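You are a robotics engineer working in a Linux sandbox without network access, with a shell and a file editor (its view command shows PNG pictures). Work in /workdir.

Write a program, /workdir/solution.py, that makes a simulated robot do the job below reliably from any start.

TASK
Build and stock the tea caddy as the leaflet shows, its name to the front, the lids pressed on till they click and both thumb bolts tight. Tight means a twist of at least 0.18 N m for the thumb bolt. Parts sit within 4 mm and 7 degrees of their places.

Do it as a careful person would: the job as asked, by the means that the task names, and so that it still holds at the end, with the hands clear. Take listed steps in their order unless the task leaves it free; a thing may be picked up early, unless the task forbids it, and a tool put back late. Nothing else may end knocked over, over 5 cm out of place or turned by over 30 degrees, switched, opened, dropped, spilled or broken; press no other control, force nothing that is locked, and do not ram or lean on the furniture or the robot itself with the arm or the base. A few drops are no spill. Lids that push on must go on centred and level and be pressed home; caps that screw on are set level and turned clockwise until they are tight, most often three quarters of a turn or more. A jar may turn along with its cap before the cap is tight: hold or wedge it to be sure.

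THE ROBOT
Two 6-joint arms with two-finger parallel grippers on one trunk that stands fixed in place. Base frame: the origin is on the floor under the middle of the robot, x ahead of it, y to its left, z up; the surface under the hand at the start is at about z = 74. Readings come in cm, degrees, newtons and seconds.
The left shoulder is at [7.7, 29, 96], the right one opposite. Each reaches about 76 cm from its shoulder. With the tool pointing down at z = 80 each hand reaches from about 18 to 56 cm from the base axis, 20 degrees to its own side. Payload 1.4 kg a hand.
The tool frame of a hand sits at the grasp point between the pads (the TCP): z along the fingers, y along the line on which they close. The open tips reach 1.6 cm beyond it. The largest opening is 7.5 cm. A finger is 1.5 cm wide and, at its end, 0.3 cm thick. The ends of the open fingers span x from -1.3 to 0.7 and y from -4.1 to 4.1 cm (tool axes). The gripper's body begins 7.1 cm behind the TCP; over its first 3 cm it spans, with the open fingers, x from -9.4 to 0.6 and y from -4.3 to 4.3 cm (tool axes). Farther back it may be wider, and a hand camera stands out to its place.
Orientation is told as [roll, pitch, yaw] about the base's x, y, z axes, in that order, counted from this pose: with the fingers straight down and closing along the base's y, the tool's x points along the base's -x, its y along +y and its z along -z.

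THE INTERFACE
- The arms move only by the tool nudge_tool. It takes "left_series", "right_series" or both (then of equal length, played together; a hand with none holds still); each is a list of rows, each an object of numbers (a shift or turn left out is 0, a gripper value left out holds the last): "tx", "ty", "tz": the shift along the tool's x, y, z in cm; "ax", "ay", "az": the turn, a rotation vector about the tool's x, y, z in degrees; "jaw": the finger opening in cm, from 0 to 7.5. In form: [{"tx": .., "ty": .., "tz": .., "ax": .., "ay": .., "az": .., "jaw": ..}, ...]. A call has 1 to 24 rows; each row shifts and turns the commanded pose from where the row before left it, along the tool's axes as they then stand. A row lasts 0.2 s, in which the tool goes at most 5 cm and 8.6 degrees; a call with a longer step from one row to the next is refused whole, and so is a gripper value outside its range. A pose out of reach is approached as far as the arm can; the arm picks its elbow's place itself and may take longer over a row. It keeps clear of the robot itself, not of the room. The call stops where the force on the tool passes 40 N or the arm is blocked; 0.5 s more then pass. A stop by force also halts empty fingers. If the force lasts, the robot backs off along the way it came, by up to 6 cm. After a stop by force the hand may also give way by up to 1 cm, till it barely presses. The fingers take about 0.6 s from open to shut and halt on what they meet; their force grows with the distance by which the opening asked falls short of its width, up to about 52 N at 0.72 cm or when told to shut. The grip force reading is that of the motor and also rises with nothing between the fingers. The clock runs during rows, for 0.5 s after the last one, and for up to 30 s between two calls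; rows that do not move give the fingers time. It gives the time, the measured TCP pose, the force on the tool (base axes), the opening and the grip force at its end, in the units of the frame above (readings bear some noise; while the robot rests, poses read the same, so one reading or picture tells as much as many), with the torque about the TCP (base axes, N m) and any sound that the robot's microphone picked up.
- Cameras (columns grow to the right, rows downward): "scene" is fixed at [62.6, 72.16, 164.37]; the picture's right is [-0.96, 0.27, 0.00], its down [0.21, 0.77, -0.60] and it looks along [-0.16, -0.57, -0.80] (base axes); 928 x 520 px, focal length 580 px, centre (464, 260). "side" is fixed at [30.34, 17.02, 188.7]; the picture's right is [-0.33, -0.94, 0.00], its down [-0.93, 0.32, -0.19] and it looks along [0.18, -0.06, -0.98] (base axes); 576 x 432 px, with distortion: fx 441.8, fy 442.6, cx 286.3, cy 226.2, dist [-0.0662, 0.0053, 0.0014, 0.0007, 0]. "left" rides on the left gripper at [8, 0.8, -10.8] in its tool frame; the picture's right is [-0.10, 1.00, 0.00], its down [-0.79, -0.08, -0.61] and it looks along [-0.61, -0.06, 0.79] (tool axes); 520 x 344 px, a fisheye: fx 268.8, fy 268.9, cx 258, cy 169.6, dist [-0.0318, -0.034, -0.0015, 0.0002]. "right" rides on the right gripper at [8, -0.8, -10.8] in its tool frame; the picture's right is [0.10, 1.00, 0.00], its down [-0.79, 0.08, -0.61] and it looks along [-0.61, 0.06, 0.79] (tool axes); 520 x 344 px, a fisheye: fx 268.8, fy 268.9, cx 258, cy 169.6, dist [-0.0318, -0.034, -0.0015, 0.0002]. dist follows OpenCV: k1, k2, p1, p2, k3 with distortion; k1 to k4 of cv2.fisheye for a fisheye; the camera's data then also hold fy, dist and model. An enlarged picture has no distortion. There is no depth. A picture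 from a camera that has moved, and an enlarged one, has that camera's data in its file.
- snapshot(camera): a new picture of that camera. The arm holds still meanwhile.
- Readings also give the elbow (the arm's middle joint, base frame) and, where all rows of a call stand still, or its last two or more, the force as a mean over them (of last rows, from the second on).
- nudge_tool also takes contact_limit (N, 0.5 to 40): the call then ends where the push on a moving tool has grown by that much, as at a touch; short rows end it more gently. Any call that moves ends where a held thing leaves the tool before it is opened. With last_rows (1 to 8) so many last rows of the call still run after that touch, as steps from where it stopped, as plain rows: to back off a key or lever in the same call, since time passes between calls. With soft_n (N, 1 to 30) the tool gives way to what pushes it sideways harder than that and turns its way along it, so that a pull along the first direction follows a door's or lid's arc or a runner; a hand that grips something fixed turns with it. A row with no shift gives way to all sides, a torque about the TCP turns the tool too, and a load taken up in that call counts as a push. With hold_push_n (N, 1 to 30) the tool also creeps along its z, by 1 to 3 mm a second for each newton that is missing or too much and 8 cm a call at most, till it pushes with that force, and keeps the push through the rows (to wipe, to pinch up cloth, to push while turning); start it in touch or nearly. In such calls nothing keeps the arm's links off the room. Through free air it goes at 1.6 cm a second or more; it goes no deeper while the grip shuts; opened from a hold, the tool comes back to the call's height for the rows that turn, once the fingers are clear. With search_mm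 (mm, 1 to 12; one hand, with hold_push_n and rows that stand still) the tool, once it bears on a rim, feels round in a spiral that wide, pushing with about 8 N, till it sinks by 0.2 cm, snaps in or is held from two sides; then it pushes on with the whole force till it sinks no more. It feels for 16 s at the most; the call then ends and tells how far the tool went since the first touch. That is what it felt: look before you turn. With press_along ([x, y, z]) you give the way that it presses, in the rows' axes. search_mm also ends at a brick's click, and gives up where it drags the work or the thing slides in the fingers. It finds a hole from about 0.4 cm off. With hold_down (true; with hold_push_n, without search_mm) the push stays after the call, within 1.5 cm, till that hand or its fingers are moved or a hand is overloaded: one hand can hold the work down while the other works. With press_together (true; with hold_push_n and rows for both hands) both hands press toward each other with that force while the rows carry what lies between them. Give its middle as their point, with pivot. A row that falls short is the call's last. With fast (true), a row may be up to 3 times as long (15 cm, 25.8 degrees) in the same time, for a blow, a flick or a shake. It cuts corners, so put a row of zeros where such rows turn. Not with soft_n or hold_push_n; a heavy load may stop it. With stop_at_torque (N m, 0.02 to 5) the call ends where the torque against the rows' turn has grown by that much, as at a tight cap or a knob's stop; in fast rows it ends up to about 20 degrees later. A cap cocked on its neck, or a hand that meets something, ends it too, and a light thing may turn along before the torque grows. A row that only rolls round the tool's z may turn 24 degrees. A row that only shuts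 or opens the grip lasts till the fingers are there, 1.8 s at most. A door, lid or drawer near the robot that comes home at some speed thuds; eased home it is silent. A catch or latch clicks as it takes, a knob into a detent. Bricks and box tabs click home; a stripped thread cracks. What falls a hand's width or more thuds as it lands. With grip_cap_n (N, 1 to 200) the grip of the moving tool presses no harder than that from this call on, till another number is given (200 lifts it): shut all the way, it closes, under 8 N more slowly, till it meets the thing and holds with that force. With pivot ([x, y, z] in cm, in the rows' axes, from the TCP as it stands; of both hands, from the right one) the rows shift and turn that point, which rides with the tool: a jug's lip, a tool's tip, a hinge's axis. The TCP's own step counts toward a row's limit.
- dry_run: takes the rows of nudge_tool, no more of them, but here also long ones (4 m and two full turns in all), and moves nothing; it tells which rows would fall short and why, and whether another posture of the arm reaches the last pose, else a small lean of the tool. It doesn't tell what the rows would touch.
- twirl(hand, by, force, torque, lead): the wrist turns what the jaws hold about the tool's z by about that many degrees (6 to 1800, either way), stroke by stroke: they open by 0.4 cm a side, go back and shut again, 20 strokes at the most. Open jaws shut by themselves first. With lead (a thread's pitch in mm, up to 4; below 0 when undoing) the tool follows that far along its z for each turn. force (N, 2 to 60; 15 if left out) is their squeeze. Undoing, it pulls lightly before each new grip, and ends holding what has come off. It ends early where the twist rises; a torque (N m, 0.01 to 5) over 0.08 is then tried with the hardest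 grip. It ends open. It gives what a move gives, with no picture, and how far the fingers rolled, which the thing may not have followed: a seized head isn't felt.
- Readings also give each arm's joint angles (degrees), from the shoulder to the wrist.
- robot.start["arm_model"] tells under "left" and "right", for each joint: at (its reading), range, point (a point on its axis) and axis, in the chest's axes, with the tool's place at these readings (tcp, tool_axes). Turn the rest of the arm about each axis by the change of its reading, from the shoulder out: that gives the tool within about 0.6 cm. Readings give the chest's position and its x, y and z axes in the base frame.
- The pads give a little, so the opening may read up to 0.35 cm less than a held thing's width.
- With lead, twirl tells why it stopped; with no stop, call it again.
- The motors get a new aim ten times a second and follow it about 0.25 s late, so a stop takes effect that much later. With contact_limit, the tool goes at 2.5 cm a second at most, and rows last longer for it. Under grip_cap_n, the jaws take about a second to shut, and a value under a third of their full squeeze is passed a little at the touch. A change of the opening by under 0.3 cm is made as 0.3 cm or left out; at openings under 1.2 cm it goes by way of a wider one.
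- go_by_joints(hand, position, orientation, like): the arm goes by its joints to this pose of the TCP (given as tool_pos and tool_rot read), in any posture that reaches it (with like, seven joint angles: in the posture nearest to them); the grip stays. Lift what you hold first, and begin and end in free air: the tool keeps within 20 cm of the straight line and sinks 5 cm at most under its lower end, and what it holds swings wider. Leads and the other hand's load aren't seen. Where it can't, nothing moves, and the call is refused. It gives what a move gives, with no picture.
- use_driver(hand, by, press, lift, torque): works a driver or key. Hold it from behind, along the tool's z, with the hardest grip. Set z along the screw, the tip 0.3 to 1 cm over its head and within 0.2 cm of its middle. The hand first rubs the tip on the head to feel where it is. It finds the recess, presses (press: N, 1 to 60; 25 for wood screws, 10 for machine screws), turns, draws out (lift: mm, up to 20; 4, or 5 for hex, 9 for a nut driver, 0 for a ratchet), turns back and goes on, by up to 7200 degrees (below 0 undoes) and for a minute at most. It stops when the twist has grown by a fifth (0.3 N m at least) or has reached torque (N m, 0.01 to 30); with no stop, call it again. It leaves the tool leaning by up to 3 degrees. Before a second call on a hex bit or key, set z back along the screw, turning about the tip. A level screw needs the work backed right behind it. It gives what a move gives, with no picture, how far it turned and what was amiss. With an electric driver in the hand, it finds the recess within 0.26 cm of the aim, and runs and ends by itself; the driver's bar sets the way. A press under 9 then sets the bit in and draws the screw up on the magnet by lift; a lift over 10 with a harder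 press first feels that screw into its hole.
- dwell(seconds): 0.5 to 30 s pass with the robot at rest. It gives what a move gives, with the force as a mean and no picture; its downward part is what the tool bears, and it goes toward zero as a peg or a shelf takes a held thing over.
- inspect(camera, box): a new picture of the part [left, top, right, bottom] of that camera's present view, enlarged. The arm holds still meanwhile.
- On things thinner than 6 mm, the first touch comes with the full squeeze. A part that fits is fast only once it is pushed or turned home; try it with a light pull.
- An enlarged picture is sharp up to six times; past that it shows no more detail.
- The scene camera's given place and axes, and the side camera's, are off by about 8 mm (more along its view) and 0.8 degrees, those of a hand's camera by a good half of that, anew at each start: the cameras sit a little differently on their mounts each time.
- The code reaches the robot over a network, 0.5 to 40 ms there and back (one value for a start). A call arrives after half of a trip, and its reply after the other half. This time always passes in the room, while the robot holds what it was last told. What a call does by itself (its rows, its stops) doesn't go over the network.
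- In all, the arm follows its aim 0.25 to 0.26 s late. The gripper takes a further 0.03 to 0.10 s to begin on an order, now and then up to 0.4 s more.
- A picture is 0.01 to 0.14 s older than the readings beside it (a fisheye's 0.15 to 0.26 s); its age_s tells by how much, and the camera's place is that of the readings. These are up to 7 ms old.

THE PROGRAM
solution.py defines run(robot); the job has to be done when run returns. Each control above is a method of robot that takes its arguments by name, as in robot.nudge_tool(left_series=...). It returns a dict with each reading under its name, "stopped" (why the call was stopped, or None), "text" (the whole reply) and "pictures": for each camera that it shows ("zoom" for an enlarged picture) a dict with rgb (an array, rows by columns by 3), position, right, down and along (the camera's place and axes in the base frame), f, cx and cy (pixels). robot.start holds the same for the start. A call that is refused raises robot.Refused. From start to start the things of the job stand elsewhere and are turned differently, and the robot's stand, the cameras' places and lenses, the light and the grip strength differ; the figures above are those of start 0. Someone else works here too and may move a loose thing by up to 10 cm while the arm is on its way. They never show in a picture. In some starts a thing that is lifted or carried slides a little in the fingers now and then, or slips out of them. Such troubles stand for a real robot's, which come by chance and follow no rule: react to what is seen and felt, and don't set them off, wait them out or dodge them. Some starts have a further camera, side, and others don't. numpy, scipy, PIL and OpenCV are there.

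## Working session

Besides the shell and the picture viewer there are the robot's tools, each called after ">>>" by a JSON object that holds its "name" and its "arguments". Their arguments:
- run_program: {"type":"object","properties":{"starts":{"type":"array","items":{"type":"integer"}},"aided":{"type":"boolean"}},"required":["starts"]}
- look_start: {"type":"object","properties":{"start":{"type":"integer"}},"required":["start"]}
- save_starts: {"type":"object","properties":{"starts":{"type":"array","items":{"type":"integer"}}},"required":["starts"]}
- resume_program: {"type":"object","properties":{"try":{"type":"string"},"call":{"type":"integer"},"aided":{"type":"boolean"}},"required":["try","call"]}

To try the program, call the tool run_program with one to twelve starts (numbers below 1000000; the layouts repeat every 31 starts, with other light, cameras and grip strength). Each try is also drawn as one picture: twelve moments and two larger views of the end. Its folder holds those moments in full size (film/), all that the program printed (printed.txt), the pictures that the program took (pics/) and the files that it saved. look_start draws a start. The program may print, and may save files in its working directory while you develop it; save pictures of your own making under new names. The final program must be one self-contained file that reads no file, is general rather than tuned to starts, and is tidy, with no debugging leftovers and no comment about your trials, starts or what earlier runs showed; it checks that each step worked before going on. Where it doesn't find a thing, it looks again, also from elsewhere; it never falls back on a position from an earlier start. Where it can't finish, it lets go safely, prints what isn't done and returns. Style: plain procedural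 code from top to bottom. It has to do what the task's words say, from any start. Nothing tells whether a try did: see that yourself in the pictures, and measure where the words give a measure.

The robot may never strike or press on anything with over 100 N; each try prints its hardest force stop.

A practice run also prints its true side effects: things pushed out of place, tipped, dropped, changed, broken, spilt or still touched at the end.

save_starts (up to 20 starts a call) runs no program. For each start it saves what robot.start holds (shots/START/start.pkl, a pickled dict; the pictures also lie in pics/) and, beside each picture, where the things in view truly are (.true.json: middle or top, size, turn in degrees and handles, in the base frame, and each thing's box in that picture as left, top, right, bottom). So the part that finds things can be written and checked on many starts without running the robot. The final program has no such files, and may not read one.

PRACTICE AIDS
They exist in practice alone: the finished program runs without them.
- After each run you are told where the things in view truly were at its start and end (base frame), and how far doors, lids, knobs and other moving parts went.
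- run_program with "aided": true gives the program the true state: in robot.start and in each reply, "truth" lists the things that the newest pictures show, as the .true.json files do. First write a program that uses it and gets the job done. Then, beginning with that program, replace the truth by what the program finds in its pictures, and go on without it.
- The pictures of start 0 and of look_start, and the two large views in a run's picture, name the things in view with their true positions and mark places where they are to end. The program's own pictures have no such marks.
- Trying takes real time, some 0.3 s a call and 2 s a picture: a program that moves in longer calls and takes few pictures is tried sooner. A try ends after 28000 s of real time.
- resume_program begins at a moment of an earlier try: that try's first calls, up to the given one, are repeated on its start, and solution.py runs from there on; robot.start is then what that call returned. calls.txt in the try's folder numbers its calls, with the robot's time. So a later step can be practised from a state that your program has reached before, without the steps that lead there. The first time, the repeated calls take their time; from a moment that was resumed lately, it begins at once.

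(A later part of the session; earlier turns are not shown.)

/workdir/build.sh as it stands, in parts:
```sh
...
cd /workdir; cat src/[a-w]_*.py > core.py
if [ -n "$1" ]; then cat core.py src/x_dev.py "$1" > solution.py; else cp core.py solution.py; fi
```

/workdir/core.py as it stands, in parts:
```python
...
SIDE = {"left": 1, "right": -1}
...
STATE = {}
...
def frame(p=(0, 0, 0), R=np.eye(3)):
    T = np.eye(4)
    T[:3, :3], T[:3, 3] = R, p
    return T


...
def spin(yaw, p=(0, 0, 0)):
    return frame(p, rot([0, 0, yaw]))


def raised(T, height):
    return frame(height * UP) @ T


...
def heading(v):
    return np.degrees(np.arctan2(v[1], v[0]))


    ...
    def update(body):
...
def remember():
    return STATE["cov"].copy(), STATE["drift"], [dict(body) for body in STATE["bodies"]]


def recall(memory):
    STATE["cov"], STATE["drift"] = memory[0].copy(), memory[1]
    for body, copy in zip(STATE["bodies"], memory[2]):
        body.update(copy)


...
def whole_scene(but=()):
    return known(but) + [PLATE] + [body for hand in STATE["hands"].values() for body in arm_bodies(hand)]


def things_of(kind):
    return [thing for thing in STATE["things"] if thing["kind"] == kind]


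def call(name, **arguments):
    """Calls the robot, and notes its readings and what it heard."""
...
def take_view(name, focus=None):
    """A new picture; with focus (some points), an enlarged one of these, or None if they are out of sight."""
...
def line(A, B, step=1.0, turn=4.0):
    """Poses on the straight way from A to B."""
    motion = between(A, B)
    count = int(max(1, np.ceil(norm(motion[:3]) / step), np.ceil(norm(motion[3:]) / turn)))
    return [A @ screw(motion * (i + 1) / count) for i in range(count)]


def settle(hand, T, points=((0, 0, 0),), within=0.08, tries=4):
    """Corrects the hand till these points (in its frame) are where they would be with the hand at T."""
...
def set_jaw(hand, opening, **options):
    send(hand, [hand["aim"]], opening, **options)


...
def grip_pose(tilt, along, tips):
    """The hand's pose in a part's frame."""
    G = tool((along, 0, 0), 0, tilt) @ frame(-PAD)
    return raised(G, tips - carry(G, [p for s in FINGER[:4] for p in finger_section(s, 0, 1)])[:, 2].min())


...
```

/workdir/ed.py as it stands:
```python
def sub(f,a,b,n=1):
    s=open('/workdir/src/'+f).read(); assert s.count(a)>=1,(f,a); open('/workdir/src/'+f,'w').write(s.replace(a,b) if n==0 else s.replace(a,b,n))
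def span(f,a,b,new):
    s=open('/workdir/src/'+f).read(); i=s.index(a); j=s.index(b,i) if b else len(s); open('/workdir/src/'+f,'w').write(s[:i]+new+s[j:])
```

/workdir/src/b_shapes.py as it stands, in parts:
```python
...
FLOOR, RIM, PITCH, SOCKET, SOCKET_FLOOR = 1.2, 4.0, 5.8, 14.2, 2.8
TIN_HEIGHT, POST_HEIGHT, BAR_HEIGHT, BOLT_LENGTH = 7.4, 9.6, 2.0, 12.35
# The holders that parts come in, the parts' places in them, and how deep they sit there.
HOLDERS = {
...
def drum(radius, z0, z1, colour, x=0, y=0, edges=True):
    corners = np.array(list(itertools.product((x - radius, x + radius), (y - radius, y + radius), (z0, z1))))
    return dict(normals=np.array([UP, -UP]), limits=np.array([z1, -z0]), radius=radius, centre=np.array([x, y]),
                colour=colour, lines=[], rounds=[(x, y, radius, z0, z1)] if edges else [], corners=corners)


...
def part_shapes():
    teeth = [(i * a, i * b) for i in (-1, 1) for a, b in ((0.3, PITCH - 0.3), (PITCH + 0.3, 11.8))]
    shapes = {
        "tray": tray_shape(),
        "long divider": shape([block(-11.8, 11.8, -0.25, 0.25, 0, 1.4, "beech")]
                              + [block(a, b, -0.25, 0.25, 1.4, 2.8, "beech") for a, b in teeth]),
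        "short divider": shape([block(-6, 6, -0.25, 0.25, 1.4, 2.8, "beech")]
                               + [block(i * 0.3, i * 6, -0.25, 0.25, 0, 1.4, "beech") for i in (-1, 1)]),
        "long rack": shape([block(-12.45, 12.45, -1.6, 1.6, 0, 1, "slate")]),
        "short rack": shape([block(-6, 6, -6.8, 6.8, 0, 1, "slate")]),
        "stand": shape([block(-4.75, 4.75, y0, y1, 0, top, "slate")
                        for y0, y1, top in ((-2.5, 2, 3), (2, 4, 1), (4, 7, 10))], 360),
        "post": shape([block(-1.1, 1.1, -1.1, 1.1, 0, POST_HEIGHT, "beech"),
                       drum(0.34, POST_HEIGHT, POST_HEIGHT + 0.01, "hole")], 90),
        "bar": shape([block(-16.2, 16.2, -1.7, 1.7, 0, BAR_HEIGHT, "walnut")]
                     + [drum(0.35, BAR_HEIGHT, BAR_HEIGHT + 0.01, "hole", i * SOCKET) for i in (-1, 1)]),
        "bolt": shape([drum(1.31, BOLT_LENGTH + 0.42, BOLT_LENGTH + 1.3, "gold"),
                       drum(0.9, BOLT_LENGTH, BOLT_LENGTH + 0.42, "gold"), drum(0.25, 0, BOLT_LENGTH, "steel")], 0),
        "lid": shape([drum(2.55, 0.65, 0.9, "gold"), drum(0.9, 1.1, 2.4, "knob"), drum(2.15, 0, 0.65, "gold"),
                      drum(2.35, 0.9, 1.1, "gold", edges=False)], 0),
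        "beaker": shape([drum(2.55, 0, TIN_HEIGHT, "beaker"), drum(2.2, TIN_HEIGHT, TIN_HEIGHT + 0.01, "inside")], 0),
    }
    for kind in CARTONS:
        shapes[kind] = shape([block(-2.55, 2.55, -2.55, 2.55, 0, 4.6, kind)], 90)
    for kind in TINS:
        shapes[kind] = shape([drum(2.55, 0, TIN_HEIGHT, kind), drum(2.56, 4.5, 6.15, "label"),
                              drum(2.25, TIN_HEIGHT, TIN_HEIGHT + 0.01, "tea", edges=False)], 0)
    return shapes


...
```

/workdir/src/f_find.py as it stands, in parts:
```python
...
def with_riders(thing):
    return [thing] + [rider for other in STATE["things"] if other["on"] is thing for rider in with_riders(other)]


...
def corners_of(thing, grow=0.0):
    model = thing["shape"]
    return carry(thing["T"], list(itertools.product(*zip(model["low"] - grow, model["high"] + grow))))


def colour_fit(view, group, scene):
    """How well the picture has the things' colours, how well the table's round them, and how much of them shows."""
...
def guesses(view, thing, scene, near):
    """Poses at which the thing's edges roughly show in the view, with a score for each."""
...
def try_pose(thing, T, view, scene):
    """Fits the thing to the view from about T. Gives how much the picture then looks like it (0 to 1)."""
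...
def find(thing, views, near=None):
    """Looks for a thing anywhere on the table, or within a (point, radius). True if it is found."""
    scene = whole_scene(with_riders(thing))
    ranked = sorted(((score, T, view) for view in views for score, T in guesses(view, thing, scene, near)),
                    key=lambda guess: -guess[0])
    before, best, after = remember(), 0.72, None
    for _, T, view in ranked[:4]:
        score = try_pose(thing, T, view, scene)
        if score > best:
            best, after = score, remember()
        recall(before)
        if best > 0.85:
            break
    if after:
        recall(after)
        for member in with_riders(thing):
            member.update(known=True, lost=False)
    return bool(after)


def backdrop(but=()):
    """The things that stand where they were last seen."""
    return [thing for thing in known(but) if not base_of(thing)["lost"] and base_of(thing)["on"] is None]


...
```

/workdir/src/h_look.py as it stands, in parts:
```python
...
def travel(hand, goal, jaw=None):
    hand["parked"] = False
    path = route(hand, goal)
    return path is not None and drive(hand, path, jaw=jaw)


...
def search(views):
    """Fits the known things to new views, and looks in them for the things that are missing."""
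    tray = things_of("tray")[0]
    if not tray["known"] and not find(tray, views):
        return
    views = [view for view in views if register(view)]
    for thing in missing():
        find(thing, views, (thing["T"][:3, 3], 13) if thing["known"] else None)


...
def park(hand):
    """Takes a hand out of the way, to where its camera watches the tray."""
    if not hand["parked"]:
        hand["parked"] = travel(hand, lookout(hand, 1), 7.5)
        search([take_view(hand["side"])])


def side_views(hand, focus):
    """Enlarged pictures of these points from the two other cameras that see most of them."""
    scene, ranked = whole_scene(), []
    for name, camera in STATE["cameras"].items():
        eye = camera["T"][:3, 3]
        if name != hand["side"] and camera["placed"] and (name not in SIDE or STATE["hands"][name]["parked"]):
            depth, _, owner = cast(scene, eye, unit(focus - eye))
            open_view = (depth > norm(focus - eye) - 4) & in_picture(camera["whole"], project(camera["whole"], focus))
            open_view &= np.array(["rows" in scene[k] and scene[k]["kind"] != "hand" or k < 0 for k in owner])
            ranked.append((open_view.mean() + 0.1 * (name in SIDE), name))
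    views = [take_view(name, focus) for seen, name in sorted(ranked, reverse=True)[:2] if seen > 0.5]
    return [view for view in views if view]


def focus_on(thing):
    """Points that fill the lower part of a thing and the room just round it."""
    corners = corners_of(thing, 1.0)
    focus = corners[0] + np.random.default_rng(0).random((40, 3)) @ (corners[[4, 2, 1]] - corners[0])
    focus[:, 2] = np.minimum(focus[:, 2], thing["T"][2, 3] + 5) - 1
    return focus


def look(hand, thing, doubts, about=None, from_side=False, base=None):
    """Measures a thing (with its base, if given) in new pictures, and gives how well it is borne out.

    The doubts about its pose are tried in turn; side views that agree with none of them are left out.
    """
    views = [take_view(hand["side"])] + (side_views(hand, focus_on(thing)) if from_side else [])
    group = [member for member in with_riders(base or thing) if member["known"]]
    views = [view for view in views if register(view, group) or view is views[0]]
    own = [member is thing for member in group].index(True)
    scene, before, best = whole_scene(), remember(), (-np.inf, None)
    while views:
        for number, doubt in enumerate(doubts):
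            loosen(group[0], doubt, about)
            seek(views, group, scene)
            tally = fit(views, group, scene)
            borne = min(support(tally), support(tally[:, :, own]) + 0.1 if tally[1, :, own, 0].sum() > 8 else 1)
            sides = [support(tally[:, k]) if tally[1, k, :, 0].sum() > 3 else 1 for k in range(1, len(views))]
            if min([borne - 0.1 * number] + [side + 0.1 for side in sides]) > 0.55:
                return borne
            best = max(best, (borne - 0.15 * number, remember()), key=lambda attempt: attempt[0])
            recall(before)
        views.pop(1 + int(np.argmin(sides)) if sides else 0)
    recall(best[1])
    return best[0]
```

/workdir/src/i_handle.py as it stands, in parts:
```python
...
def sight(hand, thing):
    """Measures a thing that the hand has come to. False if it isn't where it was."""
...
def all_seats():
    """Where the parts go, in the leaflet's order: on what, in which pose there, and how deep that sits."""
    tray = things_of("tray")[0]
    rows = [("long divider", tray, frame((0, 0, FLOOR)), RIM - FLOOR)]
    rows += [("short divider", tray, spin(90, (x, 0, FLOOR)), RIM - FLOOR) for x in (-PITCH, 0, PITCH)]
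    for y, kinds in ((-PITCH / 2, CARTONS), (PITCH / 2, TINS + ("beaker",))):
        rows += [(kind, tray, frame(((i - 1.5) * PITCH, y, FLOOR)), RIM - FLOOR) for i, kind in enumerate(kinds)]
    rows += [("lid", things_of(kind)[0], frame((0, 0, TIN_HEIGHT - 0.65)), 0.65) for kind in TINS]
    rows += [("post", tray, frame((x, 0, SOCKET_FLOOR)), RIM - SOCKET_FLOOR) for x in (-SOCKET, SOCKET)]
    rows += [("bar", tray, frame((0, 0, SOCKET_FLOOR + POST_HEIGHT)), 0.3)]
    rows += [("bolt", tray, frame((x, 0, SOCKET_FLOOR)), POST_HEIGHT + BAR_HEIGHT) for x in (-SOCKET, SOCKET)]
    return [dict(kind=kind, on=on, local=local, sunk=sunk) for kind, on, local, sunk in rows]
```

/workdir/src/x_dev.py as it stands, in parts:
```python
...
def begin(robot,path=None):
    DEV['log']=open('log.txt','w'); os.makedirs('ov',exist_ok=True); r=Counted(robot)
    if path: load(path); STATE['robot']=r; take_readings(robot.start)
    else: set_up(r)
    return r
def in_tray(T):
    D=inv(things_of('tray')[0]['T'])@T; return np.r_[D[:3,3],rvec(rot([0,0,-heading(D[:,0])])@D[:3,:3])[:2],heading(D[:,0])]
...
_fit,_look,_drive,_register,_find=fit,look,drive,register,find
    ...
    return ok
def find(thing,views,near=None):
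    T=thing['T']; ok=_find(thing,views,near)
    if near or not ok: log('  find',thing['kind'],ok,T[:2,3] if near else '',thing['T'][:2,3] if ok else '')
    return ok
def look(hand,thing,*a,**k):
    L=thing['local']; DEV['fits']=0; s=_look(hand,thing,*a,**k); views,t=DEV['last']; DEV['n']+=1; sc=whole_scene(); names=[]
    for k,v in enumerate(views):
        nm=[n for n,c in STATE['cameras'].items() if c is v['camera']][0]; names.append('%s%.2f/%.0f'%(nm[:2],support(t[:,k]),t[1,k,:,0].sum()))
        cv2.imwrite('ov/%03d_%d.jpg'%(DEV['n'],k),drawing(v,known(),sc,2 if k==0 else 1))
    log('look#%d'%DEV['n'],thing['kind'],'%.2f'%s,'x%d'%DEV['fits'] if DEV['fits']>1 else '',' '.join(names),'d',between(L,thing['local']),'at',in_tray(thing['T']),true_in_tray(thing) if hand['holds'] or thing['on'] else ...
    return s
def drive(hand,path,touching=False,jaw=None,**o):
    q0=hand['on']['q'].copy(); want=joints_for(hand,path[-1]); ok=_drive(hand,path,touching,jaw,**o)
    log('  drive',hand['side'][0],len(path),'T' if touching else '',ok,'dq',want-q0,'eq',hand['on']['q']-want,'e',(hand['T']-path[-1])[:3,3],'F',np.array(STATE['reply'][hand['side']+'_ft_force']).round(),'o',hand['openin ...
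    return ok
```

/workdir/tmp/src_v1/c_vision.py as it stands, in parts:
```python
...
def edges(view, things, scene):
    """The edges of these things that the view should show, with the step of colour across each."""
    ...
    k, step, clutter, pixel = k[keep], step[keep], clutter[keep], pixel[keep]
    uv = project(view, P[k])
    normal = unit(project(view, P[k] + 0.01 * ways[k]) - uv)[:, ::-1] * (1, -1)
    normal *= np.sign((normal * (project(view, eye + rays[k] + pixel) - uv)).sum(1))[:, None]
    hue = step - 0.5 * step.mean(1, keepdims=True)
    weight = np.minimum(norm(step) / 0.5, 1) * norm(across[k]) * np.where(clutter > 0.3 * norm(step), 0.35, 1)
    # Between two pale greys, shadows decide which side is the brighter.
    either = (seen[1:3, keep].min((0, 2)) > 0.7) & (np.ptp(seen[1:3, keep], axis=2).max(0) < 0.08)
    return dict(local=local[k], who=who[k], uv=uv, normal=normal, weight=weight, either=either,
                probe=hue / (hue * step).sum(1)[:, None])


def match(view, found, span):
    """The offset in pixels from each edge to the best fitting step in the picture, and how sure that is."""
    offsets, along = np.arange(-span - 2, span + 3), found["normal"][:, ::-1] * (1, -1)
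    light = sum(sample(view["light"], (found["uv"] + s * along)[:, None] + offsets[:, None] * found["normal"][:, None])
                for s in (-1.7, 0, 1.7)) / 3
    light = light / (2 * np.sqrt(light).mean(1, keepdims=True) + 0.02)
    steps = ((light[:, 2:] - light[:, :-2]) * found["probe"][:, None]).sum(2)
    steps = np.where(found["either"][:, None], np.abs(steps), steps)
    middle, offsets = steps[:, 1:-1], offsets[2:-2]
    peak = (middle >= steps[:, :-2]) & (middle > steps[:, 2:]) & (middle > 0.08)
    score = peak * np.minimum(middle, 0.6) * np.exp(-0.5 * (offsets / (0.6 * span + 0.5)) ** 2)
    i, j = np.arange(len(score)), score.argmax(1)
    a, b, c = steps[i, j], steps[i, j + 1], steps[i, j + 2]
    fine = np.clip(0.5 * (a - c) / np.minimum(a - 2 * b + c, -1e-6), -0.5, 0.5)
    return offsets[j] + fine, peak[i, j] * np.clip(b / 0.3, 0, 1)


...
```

```bash
cd /workdir; python3 - <<'E'
from ed import *
sub('b_shapes.py','drum(0.9, BOLT_LENGTH,','drum(0.82, BOLT_LENGTH,')
sub('b_shapes.py','TIN_HEIGHT, POST_HEIGHT, BAR_HEIGHT, BOLT_LENGTH = 7.4, 9.6, 2.0, 12.35','TIN_HEIGHT, POST_HEIGHT, BAR_HEIGHT, BOLT_LENGTH = 7.4, 9.6, 2.0, 12.35\nBAR_LEVEL, BAR_RECESS, THREAD_LEVEL = 11.8, 0.6, 2.4')
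sub('i_handle.py','frame((0, 0, SOCKET_FLOOR + POST_HEIGHT)), 0.3)','frame((0, 0, BAR_LEVEL)), BAR_RECESS)')
sub('i_handle.py','frame((x, 0, SOCKET_FLOOR)), POST_HEIGHT + BAR_HEIGHT) for','frame((x, 0, THREAD_LEVEL)), BAR_LEVEL + BAR_HEIGHT - THREAD_LEVEL)\n             for')
# shadows
sub('c_vision.py','weight=weight, either=either,\n','weight=weight, either=either,\n                level=seen[1:3, keep].mean((0, 2)), ')
sub('c_vision.py','level=seen[1:3, keep].mean((0, 2)),                 probe','level=seen[1:3, keep].mean((0, 2)), probe')
sub('c_vision.py','''    light = light / (2 * np.sqrt(light).mean(1, keepdims=True) + 0.02)
''','''    level = np.sqrt(light).mean(1, keepdims=True) + 0.01
    light = light / (2 * level) * np.clip(found["level"][:, None, None] / level.mean(2, keepdims=True), 1, 1.8)
''')
# old pose first
span('f_find.py','''    ranked = sorted(((score, T, view)''','''    if after:''','''    before, best, after = remember(), 0, None
    if near:
        best, view = max((colour_fit(view, with_riders(thing), scene)[::2], number) for number, view in enumerate(views))
''')
span('f_find.py','def find(','def backdrop','''def find(thing, views):
    """Looks for a thing: where it was, then round there, or anywhere if it is new. True if it is found."""
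    group = with_riders(thing)
    scene, before = whole_scene(group), remember()
    best, after, near = 0.72, None, (thing["T"][:3, 3], 13) if thing["known"] else None
    if near and views:
        view = max(views, key=lambda view: edges(view, group, group + scene)["weight"].sum())
        if try_pose(thing, thing["T"], view, scene) > 0.62:
            after = remember()
        recall(before)
    ranked = [] if after else [(*guess, view) for view in views for guess in guesses(view, thing, scene, near)]
    for _, T, view in sorted(ranked, key=lambda guess: -guess[0])[:4]:
        score = try_pose(thing, T, view, scene)
        if score > best:
            best, after = score, remember()
        recall(before)
        if best > 0.85:
            break
    if after:
        recall(after)
        for member in group:
            member.update(known=True, lost=False)
    return bool(after)


''')
sub('h_look.py','''find(thing, views, (thing["T"][:3, 3], 13) if thing["known"] else None)''','find(thing, views)')
sub('x_dev.py','''def find(thing,views,near=None):
    T=thing['T']; ok=_find(thing,views,near)''','''def find(thing,views):
    T=thing['T']; near=thing['known']; ok=_find(thing,views)''')
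span('h_look.py','            ranked.append((open_view','def focus_on','''            if open_view.mean() > 0.3:
                ranked.append((open_view.mean() + 0.1 * (name in SIDE), name, focus[open_view]))
    views = [take_view(name, shown) for _, name, shown in sorted(ranked, key=lambda option: -option[0])[:2]]
    return [view for view in views if view]


''')
sub('h_look.py','''    views = [take_view(hand["side"])] + (side_views(hand, focus_on(thing)) if from_side else [])
    group = [member for member in with_riders(base or thing) if member["known"]]
''','''    views, group = [take_view(hand["side"])], [member for member in with_riders(base or thing) if member["known"]]
    if from_side or edges(views[0], group, whole_scene())["weight"].sum() < 20:
        views += side_views(hand, focus_on(thing))
''')
sub('h_look.py','[side + 0.1 for side in sides]','[side + 0.17 for side in sides]')
sub('h_look.py','''    corners = corners_of(thing, 1.0)
    focus = corners[0] + np.random.default_rng(0).random((40, 3))''','''    corners = corners_of(thing, 1.0)
    focus = corners[0] + np.random.default_rng(0).random((80, 3))''')
sub('h_look.py','''    focus[:, 2] = np.minimum(focus[:, 2], thing["T"][2, 3] + 5) - 1
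''','''    focus[:, 2] = np.minimum(focus[:, 2], thing["T"][2, 3] + 5) - 1 if held else focus[:, 2]
''')
sub('h_look.py','''def focus_on(thing):
    """Points that fill the lower part of a thing and the room just round it."""
    corners = corners_of(thing, 1.0)''','''def focus_on(thing):
    """Points that fill the room round what shows of a thing; of a held one, round its lower part."""
    corners = corners_of(thing, 1.0)''')
sub('h_look.py','''    focus[:, 2] = np.minimum(focus[:, 2], thing["T"][2, 3] + 5) - 1 if held else focus[:, 2]
''','''    if thing["on"] and thing["on"]["kind"] == "hand":
        focus[:, 2] = np.minimum(focus[:, 2], thing["T"][2, 3] + 5) - 1
    else:
        focus[:, 2] = np.maximum(focus[:, 2], thing["T"][2, 3] + thing["sunk"])
''')
E
cat > e5.py <<'E'
def run(robot):
    r=begin(robot,'/workdir/runs/018_start5/state_18.pkl'); STATE['heard']=''
    tray=things_of('tray')[0]; b=[t for t in things_of('bolt') if t['done']][0]; h=STATE['hands']['left']
    park(STATE['hands']['right'])
    G=grip_pose(0,0,BOLT_LENGTH+.3); B=lambda:frame(b['T'][:3,3]@np.eye(3))
    def height():
        look(h,b,[np.array([.03,.03,.3,.3,.3,0])],None,True); return in_tray(b['T'])[:3]
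    travel(h,raised(B()@spin(-18)@G,3),4.5); print(sight(h,b),height())
    for k in range(9):
        H=B()@spin(-18)@G; drive(h,line(h['T'],H,.7)); settle(h,H)
        rep=call('twirl',hand='left',by=360,force=15,torque=.25,lead=1.25); h.update(aim=h['on']['read'],adrift=True)
        print(rep['time'],[l for l in rep['text'].split('\n') if l and "joints allow" not in l and not l.startswith(('time','left_','right_','chest'))],rep['left_ft_torque'],rep['left_opening'])
        set_jaw(h,4.5); drive(h,line(h['T'],raised(H,2),.7)); print(height(),tray['T'][:2,3],heading(tray['T'][:,0]))
E
./build.sh e5.py
```

```text
(no output)
```

>>> {"name": "resume_program", "arguments": {"try": "018_start5", "call": 204, "aided": true}}

```text
start 5: the program ran to its end; ended at 488 s after 107 calls; force stops 0; side effects: none; picture: runs/019_start5/film.png
truly, at the start (base frame, cm): tea caddy middle [44.1, 2.8, 76.0], turned -95.0 degrees; long divider middle [29.3, 5.4, 75.8], turned -86.0 degrees; short divider middle [50.1, -18.8, 75.8], turned -78.0 degrees; short divider middle [50.9, -22.9, 75.8], turned -78.0 degrees; short divider middle [51.8, -27.0, 75.8], turned -78.0 degrees; sugar carton middle [38.7, -42.8, 76.3], turned -36.0 degrees; coffee carton middle [25.0, -36.0, 76.3], turned -139.0 degrees; creamer carton middle [37.1, -33.9, 76.3], turned 174.0 degrees; cocoa carton middle [24.4, -22.2, 76.3], turned -154.0 degrees; black tea tin middle [43.0, 24.7, 77.7], turned -18.0 degrees; green tea tin middle [41.2, 36.0, 77.7], turned 72.0 degrees; camomile tin middle [60.7, 29.0, 77.7], turned 53.0 degrees; spoon beaker middle [48.9, 44.4, 77.7], turned 177.0 degrees; handle post middle [54.7, -34.4, 79.2], turned -96.0 degrees; handle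 post middle [54.2, -40.0, 79.2], turned -96.0 degrees; handle bar middle [22.7, 3.7, 75.0], turned -89.0 degrees
truly, at the end (base frame, cm): tea caddy middle [44.4, 1.8, 76.0], turned -91.0 degrees; long divider middle [29.3, 5.4, 75.8], turned -86.0 degrees; short divider middle [50.1, -18.8, 75.8], turned -78.0 degrees; short divider middle [50.9, -22.9, 75.8], turned -78.0 degrees; short divider middle [51.8, -27.0, 75.8], turned -78.0 degrees; sugar carton middle [38.7, -42.8, 76.3], turned -36.0 degrees; coffee carton middle [25.0, -36.0, 76.3], turned -139.0 degrees; creamer carton middle [37.1, -33.9, 76.3], turned 174.0 degrees; cocoa carton middle [24.4, -22.2, 76.3], turned -154.0 degrees; black tea tin middle [43.0, 24.7, 77.7], turned -18.0 degrees; green tea tin middle [41.2, 36.0, 77.7], turned 72.0 degrees; camomile tin middle [60.7, 29.0, 77.7], turned 53.0 degrees; spoon beaker middle [48.9, 44.4, 77.7], turned 177.0 degrees; handle post middle [44.7, 16.0, 81.6], turned -1.0 degrees; handle post middle [44.2, -12.4, 81.6], turned -92.0 degrees; handle bar middle [44.4, 1.8, 86.8], turned -91.0 degrees
False [-14.2   -0.01   2.51]
310.6 ['fingers rolled: 0.0', 'strokes: 0', 'stopped: the jaws are shut, and hold nothing'] [-0.02, 0.01, -0.01] 0.0
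[-14.13  -0.12   2.51] [43.41  3.37] 85.34735522329716
331.3 ['fingers rolled: 0.0', 'strokes: 0', 'stopped: the jaws are shut, and hold nothing'] [-0.02, 0.01, -0.01] 0.0
[-14.13  -0.12   2.6 ] [43.41  3.37] 85.34734536742619
352.2 ['fingers rolled: 0.0', 'strokes: 0', 'stopped: the jaws are shut, and hold nothing'] [-0.1, -0.07, 0.0] 0.0
[-14.14  -0.12   2.96] [43.41  3.37] 85.34487720968721
374.9 ['fingers rolled: 0.0', 'strokes: 0', 'stopped: the jaws are shut, and hold nothing'] [-0.1, -0.09, -0.01] 0.0
[-14.14  -0.12   2.96] [43.41  3.37] 85.34462885676821
395.3 ['fingers rolled: 0.0', 'strokes: 0', 'stopped: the jaws are shut, and hold nothing'] [-0.05, -0.07, -0.03] 0.0
[-14.15  -0.12   3.01] [43.41  3.37] 85.34399910954636
416.7 ['fingers rolled: 0.0', 'strokes: 0', 'stopped: the jaws are shut, and hold nothing'] [-0.07, -0.1, 0.02] 0.0
[-14.16  -0.11   3.05] [43.41  3.37] 85.34061326945886
439.1 ['fingers rolled: 0.0', 'strokes: 0', 'stopped: the jaws are shut, and hold nothing'] [-0.16, -0.12, 0.01] 0.0
[-14.16  -0.11   3.11] [43.41  3.36] 85.33659298300141
462.1 ['fingers rolled: 0.0', 'strokes: 0', 'stopped: the jaws are shut, and hold nothing'] [-0.07, -0.09, 0.06] 0.0
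[-14.17  -0.11   3.05] [43.41  3.36] 85.3348555841244
482.5 ['fingers rolled: 0.0', 'strokes: 0', 'stopped: the jaws are shut, and hold nothing'] [-0.08, -0.1, -0.02] 0.0
[-14.18  -0.11   3.25] [43.41  3.36] 85.33374508335767
```

```bash
cd /workdir; ls; ls src; wc -l src/*; cat runs/019_start5/log.txt | head -80; ls runs/019_start5 runs/019_start5/ov; cat e5.py 2>/dev/null || cat src/e5.py
```

```text
__pycache__
build.sh
bundle.py
core.py
dev.py
e1.py
e2.py
e3.py
e4.py
e5.py
ed.py
kin.py
models.py
mont.py
pics
row.py
runs
shots
solution.py
src
start0
t1.py
t10.py
t11.py
t12.py
t13.py
t14.py
t15.py
t16.py
t17.py
t18.py
t19.py
t2.py
t20.py
t21.py
t22.py
t23.py
t24.py
t25.py
t3.py
t4.py
t5.py
t6.py
t7.py
t8.py
t9.py
tmp
vis.py
a_head.py
b_shapes.py
c_vision.py
d_belief.py
e_motion.py
f_find.py
g_plan.py
h_look.py
i_handle.py
x_dev.py
  179 src/a_head.py
  134 src/b_shapes.py
  187 src/c_vision.py
  259 src/d_belief.py
  101 src/e_motion.py
  174 src/f_find.py
  191 src/g_plan.py
  124 src/h_look.py
  255 src/i_handle.py
   83 src/x_dev.py
 1687 total
205/288   drive r 19  True dq [-61.9  -14.28 -19.7   71.66 -65.47 -99.93] eq [ 0.32  0.26  0.59 -0.88  0.13  0.78] e [ 0.24  0.15 -0.37] F [-1.  2. -1.] o 7.45
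208/295   drive l 28  False dq [ 72.13  81.28 -93.6   21.55  31.29 101.37] eq [  0.11  -1.53   4.65 -13.31  -0.37   0.2 ] e [-2.7   2.62 -4.09] F [-1.  1.  1.] o 4.45
209/295 look#1 bolt 0.47 x2 le0.77/184 d [-0.01  0.09  0.01 -0.72 -0.   -0.  ] at [-14.21  -0.04   2.31   1.29   0.58 180.  ] 
212/295   register ['right'] False 0.73 of 9
212/295   register ['scene'] False 0.00 of 0
212/295 look#2 bolt 0.57  le0.57/12 d [-0.02  0.07  0.22 -0.51 -0.17 -0.  ] at [-14.2   -0.01   2.51   1.5    0.41 180.  ] 
213/299   drive l 7  False dq [-0.12  3.97 -4.22 10.52  0.23 -0.24] eq [ -0.05  -3.04   3.6  -11.02   0.19   0.03] e [-2.56  2.86 -1.89] F [-6.  6.  6.] o 4.49
214/301   drive l 5  False dq [ 0.04  3.04 -3.6  11.02 -0.18 -0.03] eq [  0.11  -2.24   4.16 -10.34  -0.03   0.39] e [-3.08  3.11 -2.79] F [-6.  7.  2.] o 4.49
215/303   drive l 6  False dq [-0.11  2.24 -4.16 10.34  0.03 -0.39] eq [ -0.05  -1.5    2.15 -10.2    0.47   0.6 ] e [-2.58  2.95 -2.6 ] F [-4.  5.  3.] o 4.49
216/304   drive l 5  False dq [ 0.05  1.49 -2.15 10.19 -0.46 -0.6 ] eq [  0.04  -1.94   3.28 -10.76   0.25   0.51] e [-2.7   2.89 -2.68] F [-6.  6.  5.] o 4.49
217/306   drive l 5  False dq [-0.04  1.94 -3.28 10.75 -0.24 -0.51] eq [  0.14  -2.05   3.4  -10.39  -0.31   0.58] e [-3.    2.84 -2.61] F [-6.  8.  3.] o 4.49
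218/306   TEXT twirl fingers rolled: 0.0 | strokes: 0 | stopped: the jaws are shut, and hold nothing
220/315   drive l 14  True dq [ -0.36   7.   -21.07  16.54   0.52  -0.45] eq [-0.06  0.44  0.05 -6.72  0.09 -0.02] e [-3.68  4.04 -3.73] F [ 0.  0. -3.] o 4.44
223/315   register ['scene'] False 0.00 of 0
223/315 look#3 bolt 0.70  le0.70/8 ri0.70/44 d [-0.07  0.11 -0.01 -0.57  0.55  0.  ] at [ -14.13   -0.12    2.51    0.93    0.95 -179.99] 
224/318   drive l 9  False dq [-0.26  1.23  0.26  4.49  0.06 -0.08] eq [-0.04 -2.71  9.11 -9.48  0.66  0.73] e [-4.06  4.63 -4.37] F [-4.  2.  3.] o 4.44
225/321   drive l 8  False dq [ 0.08  2.71 -9.11  9.51 -0.7  -0.76] eq [ 0.31 -2.62  6.2  -9.82 -0.75  0.5 ] e [-3.88  3.39 -3.26] F [-3.  2.  2.] o 4.44
226/323   drive l 7  False dq [-0.3   2.62 -6.2   9.83  0.74 -0.5 ] eq [ -0.04  -2.9    5.31 -11.31  -0.34   0.42] e [-2.93  2.98 -2.7 ] F [-3.  3. -0.] o 4.44
227/325   drive l 5  False dq [ 0.04  2.9  -5.31 11.31  0.34 -0.42] eq [  0.27  -3.35   8.22 -10.79  -0.37   0.39] e [-3.85  3.57 -3.5 ] F [-7.  6.  0.] o 4.44
228/327   drive l 7  False dq [-0.26  3.35 -8.22 10.79  0.37 -0.39] eq [  0.24  -2.67   5.06 -10.43  -0.89   0.23] e [-3.43  2.96 -2.76] F [-4.  4. -0.] o 4.44
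229/327   TEXT twirl fingers rolled: 0.0 | strokes: 0 | stopped: the jaws are shut, and hold nothing
231/336   drive l 13  True dq [  0.07   7.03 -18.05  12.78  -0.1   -0.24] eq [-0.16  1.13 -0.08 -6.83  0.05 -0.08] e [-3.65  4.15 -4.28] F [-0. -0. -0.] o 4.52
234/336   register ['right'] False 0.42 of 9
234/336   register ['scene'] False 0.00 of 0
234/336 look#4 bolt 0.67  le0.67/5 d [-0.    0.    0.09 -0.01  0.    0.  ] at [ -14.13   -0.12    2.6     0.92    0.96 -179.99] 
235/339   drive l 9  False dq [ 0.14  0.63  0.14  5.22 -0.05  0.18] eq [ 0.09 -3.67 11.3  -9.5   0.04  0.09] e [-4.7   4.92 -4.43] F [-2.  2.  1.] o 4.52
236/342   drive l 9  False dq [ -0.07   3.65 -11.3    9.47  -0.05  -0.13] eq [ 0.09 -2.82  6.18 -9.97  0.12 -0.05] e [-3.51  3.68 -3.15] F [ 0. -2.  2.] o 4.52
237/344   drive l 6  False dq [-0.08  2.81 -6.18  9.96 -0.13  0.04] eq [ -0.03  -3.4    6.06 -11.13   0.05  -0.11] e [-3.03  3.3  -2.63] F [-2.  2. -0.] o 4.52
238/345   drive l 6  False dq [ 0.04  3.4  -6.06 11.13 -0.05  0.11] eq [ 0.03 -3.26  9.03 -9.74 -0.11  0.  ] e [-4.15  4.34 -3.89] F [-0. -1. -0.] o 4.52
239/348   drive l 8  False dq [-0.03  3.25 -9.03  9.73  0.11 -0.01] eq [ 0.08 -3.02  7.16 -9.66 -0.01  0.06] e [-3.8   3.94 -3.36] F [-2.  0. -1.] o 4.52
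240/348   TEXT twirl fingers rolled: 0.0 | strokes: 0 | stopped: the jaws are shut, and hold nothing
242/357   drive l 13  True dq [ -0.05   3.66 -12.49  10.92  -0.35  -0.14] eq [  0.02  -2.02   4.81 -12.48   0.05  -0.25] e [-2.88  3.1  -3.75] F [ 0. -1. -1.] o 4.54
245/357   register ['right'] False 0.14 of 6
245/357   register ['scene'] False 0.00 of 0
245/357 look#5 bolt 0.47  le0.47/12 d [ 0.01  0.    0.36  0.04  0.   -0.  ] at [ -14.14   -0.12    2.96    0.96    0.96 -179.99] 
246/360   drive l 7  False dq [-0.    3.52 -4.77 11.12 -0.13  0.35] eq [ 0.07 -5.29 16.29 -8.53  0.05  0.1 ] e [-6.06  6.37 -4.98] F [-1.  1. -1.] o 4.54
247/362   drive l 11  False dq [ -0.06   5.27 -16.29   8.47  -0.03  -0.14] eq [ 0.02 -6.04 15.56 -8.09  0.08 -0.01] e [-5.88  6.25 -4.1 ] F [-2.  1. -1.] o 4.54
248/365   drive l 10  False dq [ -0.02   6.04 -15.56   8.09  -0.08   0.01] eq [ 0.08 -6.15 15.34 -8.26  0.02  0.04] e [-5.82  6.09 -3.96] F [ 1. -2.  0.] o 4.54
249/368   drive l 10  False dq [ -0.08   6.14 -15.34   8.26  -0.02  -0.04] eq [-0.14 -5.72 14.29 -8.44  0.02  0.1 ] e [-5.43  5.93 -3.92] F [ 2. -3. -1.] o 4.54
250/370   drive l 9  False dq [  0.14   5.72 -14.29   8.44  -0.02  -0.1 ] eq [ 0.08 -5.69 14.05 -8.4   0.1  -0.08] e [-5.51  5.8  -3.86] F [-1.  2. -2.] o 4.54
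251/370   TEXT twirl fingers rolled: 0.0 | strokes: 0 | stopped: the jaws are shut, and hold nothing
253/380   drive l 16  True dq [ -0.09   6.26 -17.74   9.54  -0.14   0.12] eq [ -0.11  -3.08   7.9  -11.56  -0.01  -0.12] e [-3.71  4.12 -4.24] F [ 2. -2. -0.] o 4.49
256/380   register ['right'] False 0.72 of 8
256/380   register ['scene'] False 0.00 of 0
256/380 look#6 bolt 0.63  le0.63/8 d [ 0.    0.    0.   -0.02 -0.05 -0.  ] at [ -14.14   -0.12    2.96    0.94    0.91 -180.  ] 
257/383   drive l 9  False dq [ 0.11  4.86 -7.92  9.87 -0.07  0.14] eq [ 0.21 -3.72 11.85 -9.45  0.07  0.1 ] e [-4.96  5.05 -4.66] F [-1.  1. -1.] o 4.49
258/385   drive l 9  False dq [ -0.21   3.71 -11.85   9.43  -0.05  -0.11] eq [  0.05  -3.83   8.99 -10.3    0.15  -0.05] e [-3.95  4.21 -3.52] F [ 0.  0. -1.] o 4.49
259/388   drive l 7  False dq [-0.05  3.83 -8.99 10.29 -0.15  0.05] eq [ 0.09 -4.33  9.76 -9.89 -0.12 -0.05] e [-4.26  4.38 -3.39] F [ 0. -1. -1.] o 4.49
260/390   drive l 7  False dq [-0.09  4.33 -9.76  9.89  0.12  0.05] eq [-0.01 -4.23  9.75 -9.47  0.17 -0.03] e [-4.27  4.63 -3.45] F [ 2. -2. -1.] o 4.49
261/390   TEXT nudge_tool left hand out of reach, approached as far as the arm can: row 3 (row 3: joint 4 at its end (1 is at the shoulder); short by 0.9 cm and 1.0 degrees)
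261/391   drive l 8  False dq [ 0.01  4.23 -9.75  9.46 -0.17  0.03] eq [ 0.15 -3.62  8.56 -9.92  0.18 -0.03] e [-4.04  4.19 -3.51] F [-3.  3. -1.] o 4.49
262/391   TEXT twirl fingers rolled: 0.0 | strokes: 0 | stopped: the jaws are shut, and hold nothing
264/400   drive l 15  True dq [ -0.17   4.06 -15.09  10.48  -0.15   0.04] eq [ -0.08  -2.47   5.93 -12.58  -0.09  -0.08] e [-3.08  3.38 -3.93] F [ 1. -2. -1.] o 4.48
267/400   register ['right'] False 0.20 of 5
267/400   register ['scene'] False 0.00 of 0
267/400 look#7 bolt 0.52  le0.52/11 d [ 0.01 -0.    0.06  0.04  0.01  0.  ] at [ -14.15   -0.12    3.01    0.98    0.92 -179.99] 
268/403   drive l 8  False dq [ 0.08  4.21 -5.91 10.88  0.06  0.14] eq [ 0.04 -5.68 16.25 -8.52 -0.11  0.09] e [-6.01  6.29 -4.66] F [-1.  0. -0.] o 4.48
269/403   TEXT nudge_tool left hand out of reach, approached as far as the arm can: row 9 (row 9: joint 4 at its end (1 is at the shoulder); short by 0.4 cm and 0.0 degrees)
269/405   drive l 10  False dq [ -0.03   5.67 -16.25   8.49   0.13  -0.11] eq [ 0.18 -5.1  11.95 -8.64  0.1  -0.05] e [-5.08  5.22 -3.57] F [-0. -1.  0.] o 4.48
270/408   drive l 9  True dq [ -0.17   5.1  -11.95   8.63  -0.09   0.04] eq [-0.1  -5.77 12.11 -9.43  0.02 -0.07] e [-4.66  5.09 -3.14] F [-0.  2. -2.] o 4.48
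271/408   TEXT nudge_tool left hand out of reach, approached as far as the arm can: row 6 (row 6: joint 4 at its end (1 is at the shoulder); short by 0.9 cm and 1.0 degrees)
271/410   drive l 8  False dq [  0.1    5.77 -12.11   9.42  -0.02   0.07] eq [ 0.03 -4.5  10.86 -8.76  0.19 -0.22] e [-4.73  5.1  -3.65] F [ 3. -2. -1.] o 4.48
272/412   drive l 8  True dq [ -0.02   4.5  -10.86   8.75  -0.19   0.21] eq [ 0.08 -5.1   9.75 -9.78  0.06  0.09] e [-4.22  4.39 -2.78] F [-3.  3. -3.] o 4.48
273/412   TEXT twirl fingers rolled: 0.0 | strokes: 0 | stopped: the jaws are shut, and hold nothing
275/421   drive l 15  True dq [ -0.07   4.86 -15.46  10.04   0.07  -0.16] eq [  0.08  -0.51   0.97 -11.25  -0.01   0.01] e [-2.77  2.86 -3.54] F [ 0. -0. -1.] o 4.47
278/421   register ['right'] False 0.20 of 5
278/421   register ['scene'] False 0.00 of 0
278/421 look#8 bolt 0.50  le0.50/13 d [ 0.01 -0.    0.04  0.08  0.04 -0.  ] at [ -14.16   -0.11    3.05    1.06    0.96 -179.99] 
279/424   drive l 7  False dq [ 0.07  2.28 -0.93  9.56 -0.06  0.05] eq [-0.11 -6.38 16.64 -8.31 -0.17 -0.01] e [-6.09  6.47 -4.27] F [-2.  3. -2.] o 4.47
280/427   drive l 10  False dq [  0.07   6.36 -16.64   8.25   0.21  -0.01] eq [-0.12 -5.93 13.04 -8.35 -0.09  0.08] e [-5.22  5.64 -3.32] F [-1.  1. -1.] o 4.47
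281/430   drive l 9  False dq [  0.11   5.93 -13.04   8.34   0.09  -0.08] eq [ 0.06 -6.42 13.23 -8.12 -0.06 -0.05] e [-5.38  5.63 -3.  ] F [ 3. -2. -0.] o 4.47
282/432   drive l 9  False dq [ -0.06   6.42 -13.23   8.12   0.06   0.05] eq [ 0.09 -5.75 13.43 -8.81 -0.15 -0.01] e [-5.32  5.49 -3.63] F [-3.  4. -2.] o 4.47
283/435   drive l 9  False dq [ -0.09   5.75 -13.43   8.81   0.15   0.01] eq [-0.1  -6.32 13.73 -8.86 -0.09 -0.01] e [-5.2  5.6 -3.3] F [-2.  2. -2.] o 4.47
284/435   TEXT twirl fingers rolled: 0.0 | strokes: 0 | stopped: the jaws are shut, and hold nothing
286/444   drive l 15  True dq [  0.1    5.63 -16.08   9.61   0.11  -0.15] eq [  0.08  -4.1    5.36 -12.74   0.03  -0.11] e [-2.98  3.07 -2.37] F [-2.  3. -2.] o 4.47
289/444   register ['scene'] False 0.00 of 0
289/444 look#9 bolt 0.52 x2 le0.52/13 d [ 0.   -0.    0.05 -0.01  0.07 -0.  ] at [ -14.16   -0.11    3.11    1.04    1.03 -179.99] 
290/447   drive l 7  False dq [ 0.05  5.92 -5.36 11.13 -0.11  0.11] eq [-0.14 -5.08 16.36 -8.33 -0.19  0.37] e [-6.14  6.54 -5.18] F [-0.  0. -2.] o 4.47
291/450   drive l 11  False dq [  0.1    5.05 -16.36   8.27   0.23  -0.36] eq [ 0.03 -5.27 14.55 -8.46  0.11  0.16] e [-5.65  6.   -4.41] F [ 1. -3. -0.] o 4.47
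292/452   drive l 10  False dq [ -0.04   5.26 -14.55   8.45  -0.1   -0.16] eq [-0.13 -5.81 15.81 -8.36 -0.12  0.11] e [-5.86  6.33 -4.41] F [-0.  0. -1.] o 4.47
runs/019_start5:
calls.txt
film
film.png
log.txt
ov
pics
printed.txt
solution.py

runs/019_start5/ov:
001_0.jpg
002_0.jpg
003_0.jpg
003_1.jpg
004_0.jpg
005_0.jpg
006_0.jpg
007_0.jpg
008_0.jpg
009_0.jpg
010_0.jpg
011_0.jpg
def run(robot):
    r=begin(robot,'/workdir/runs/018_start5/state_18.pkl'); STATE['heard']=''
    tray=things_of('tray')[0]; b=[t for t in things_of('bolt') if t['done']][0]; h=STATE['hands']['left']
    park(STATE['hands']['right'])
    G=grip_pose(0,0,BOLT_LENGTH+.3); B=lambda:frame(b['T'][:3,3]@np.eye(3))
    def height():
        look(h,b,[np.array([.03,.03,.3,.3,.3,0])],None,True); return in_tray(b['T'])[:3]
    travel(h,raised(B()@spin(-18)@G,3),4.5); print(sight(h,b),height())
    for k in range(9):
        H=B()@spin(-18)@G; drive(h,line(h['T'],H,.7)); settle(h,H)
        rep=call('twirl',hand='left',by=360,force=15,torque=.25,lead=1.25); h.update(aim=h['on']['read'],adrift=True)
        print(rep['time'],[l for l in rep['text'].split('\n') if l and "joints allow" not in l and not l.startswith(('time','left_','right_','chest'))],rep['left_ft_torque'],rep['left_opening'])
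        set_jaw(h,4.5); drive(h,line(h['T'],raised(H,2),.7)); print(height(),tray['T'][:2,3],heading(tray['T'][:,0]))
```

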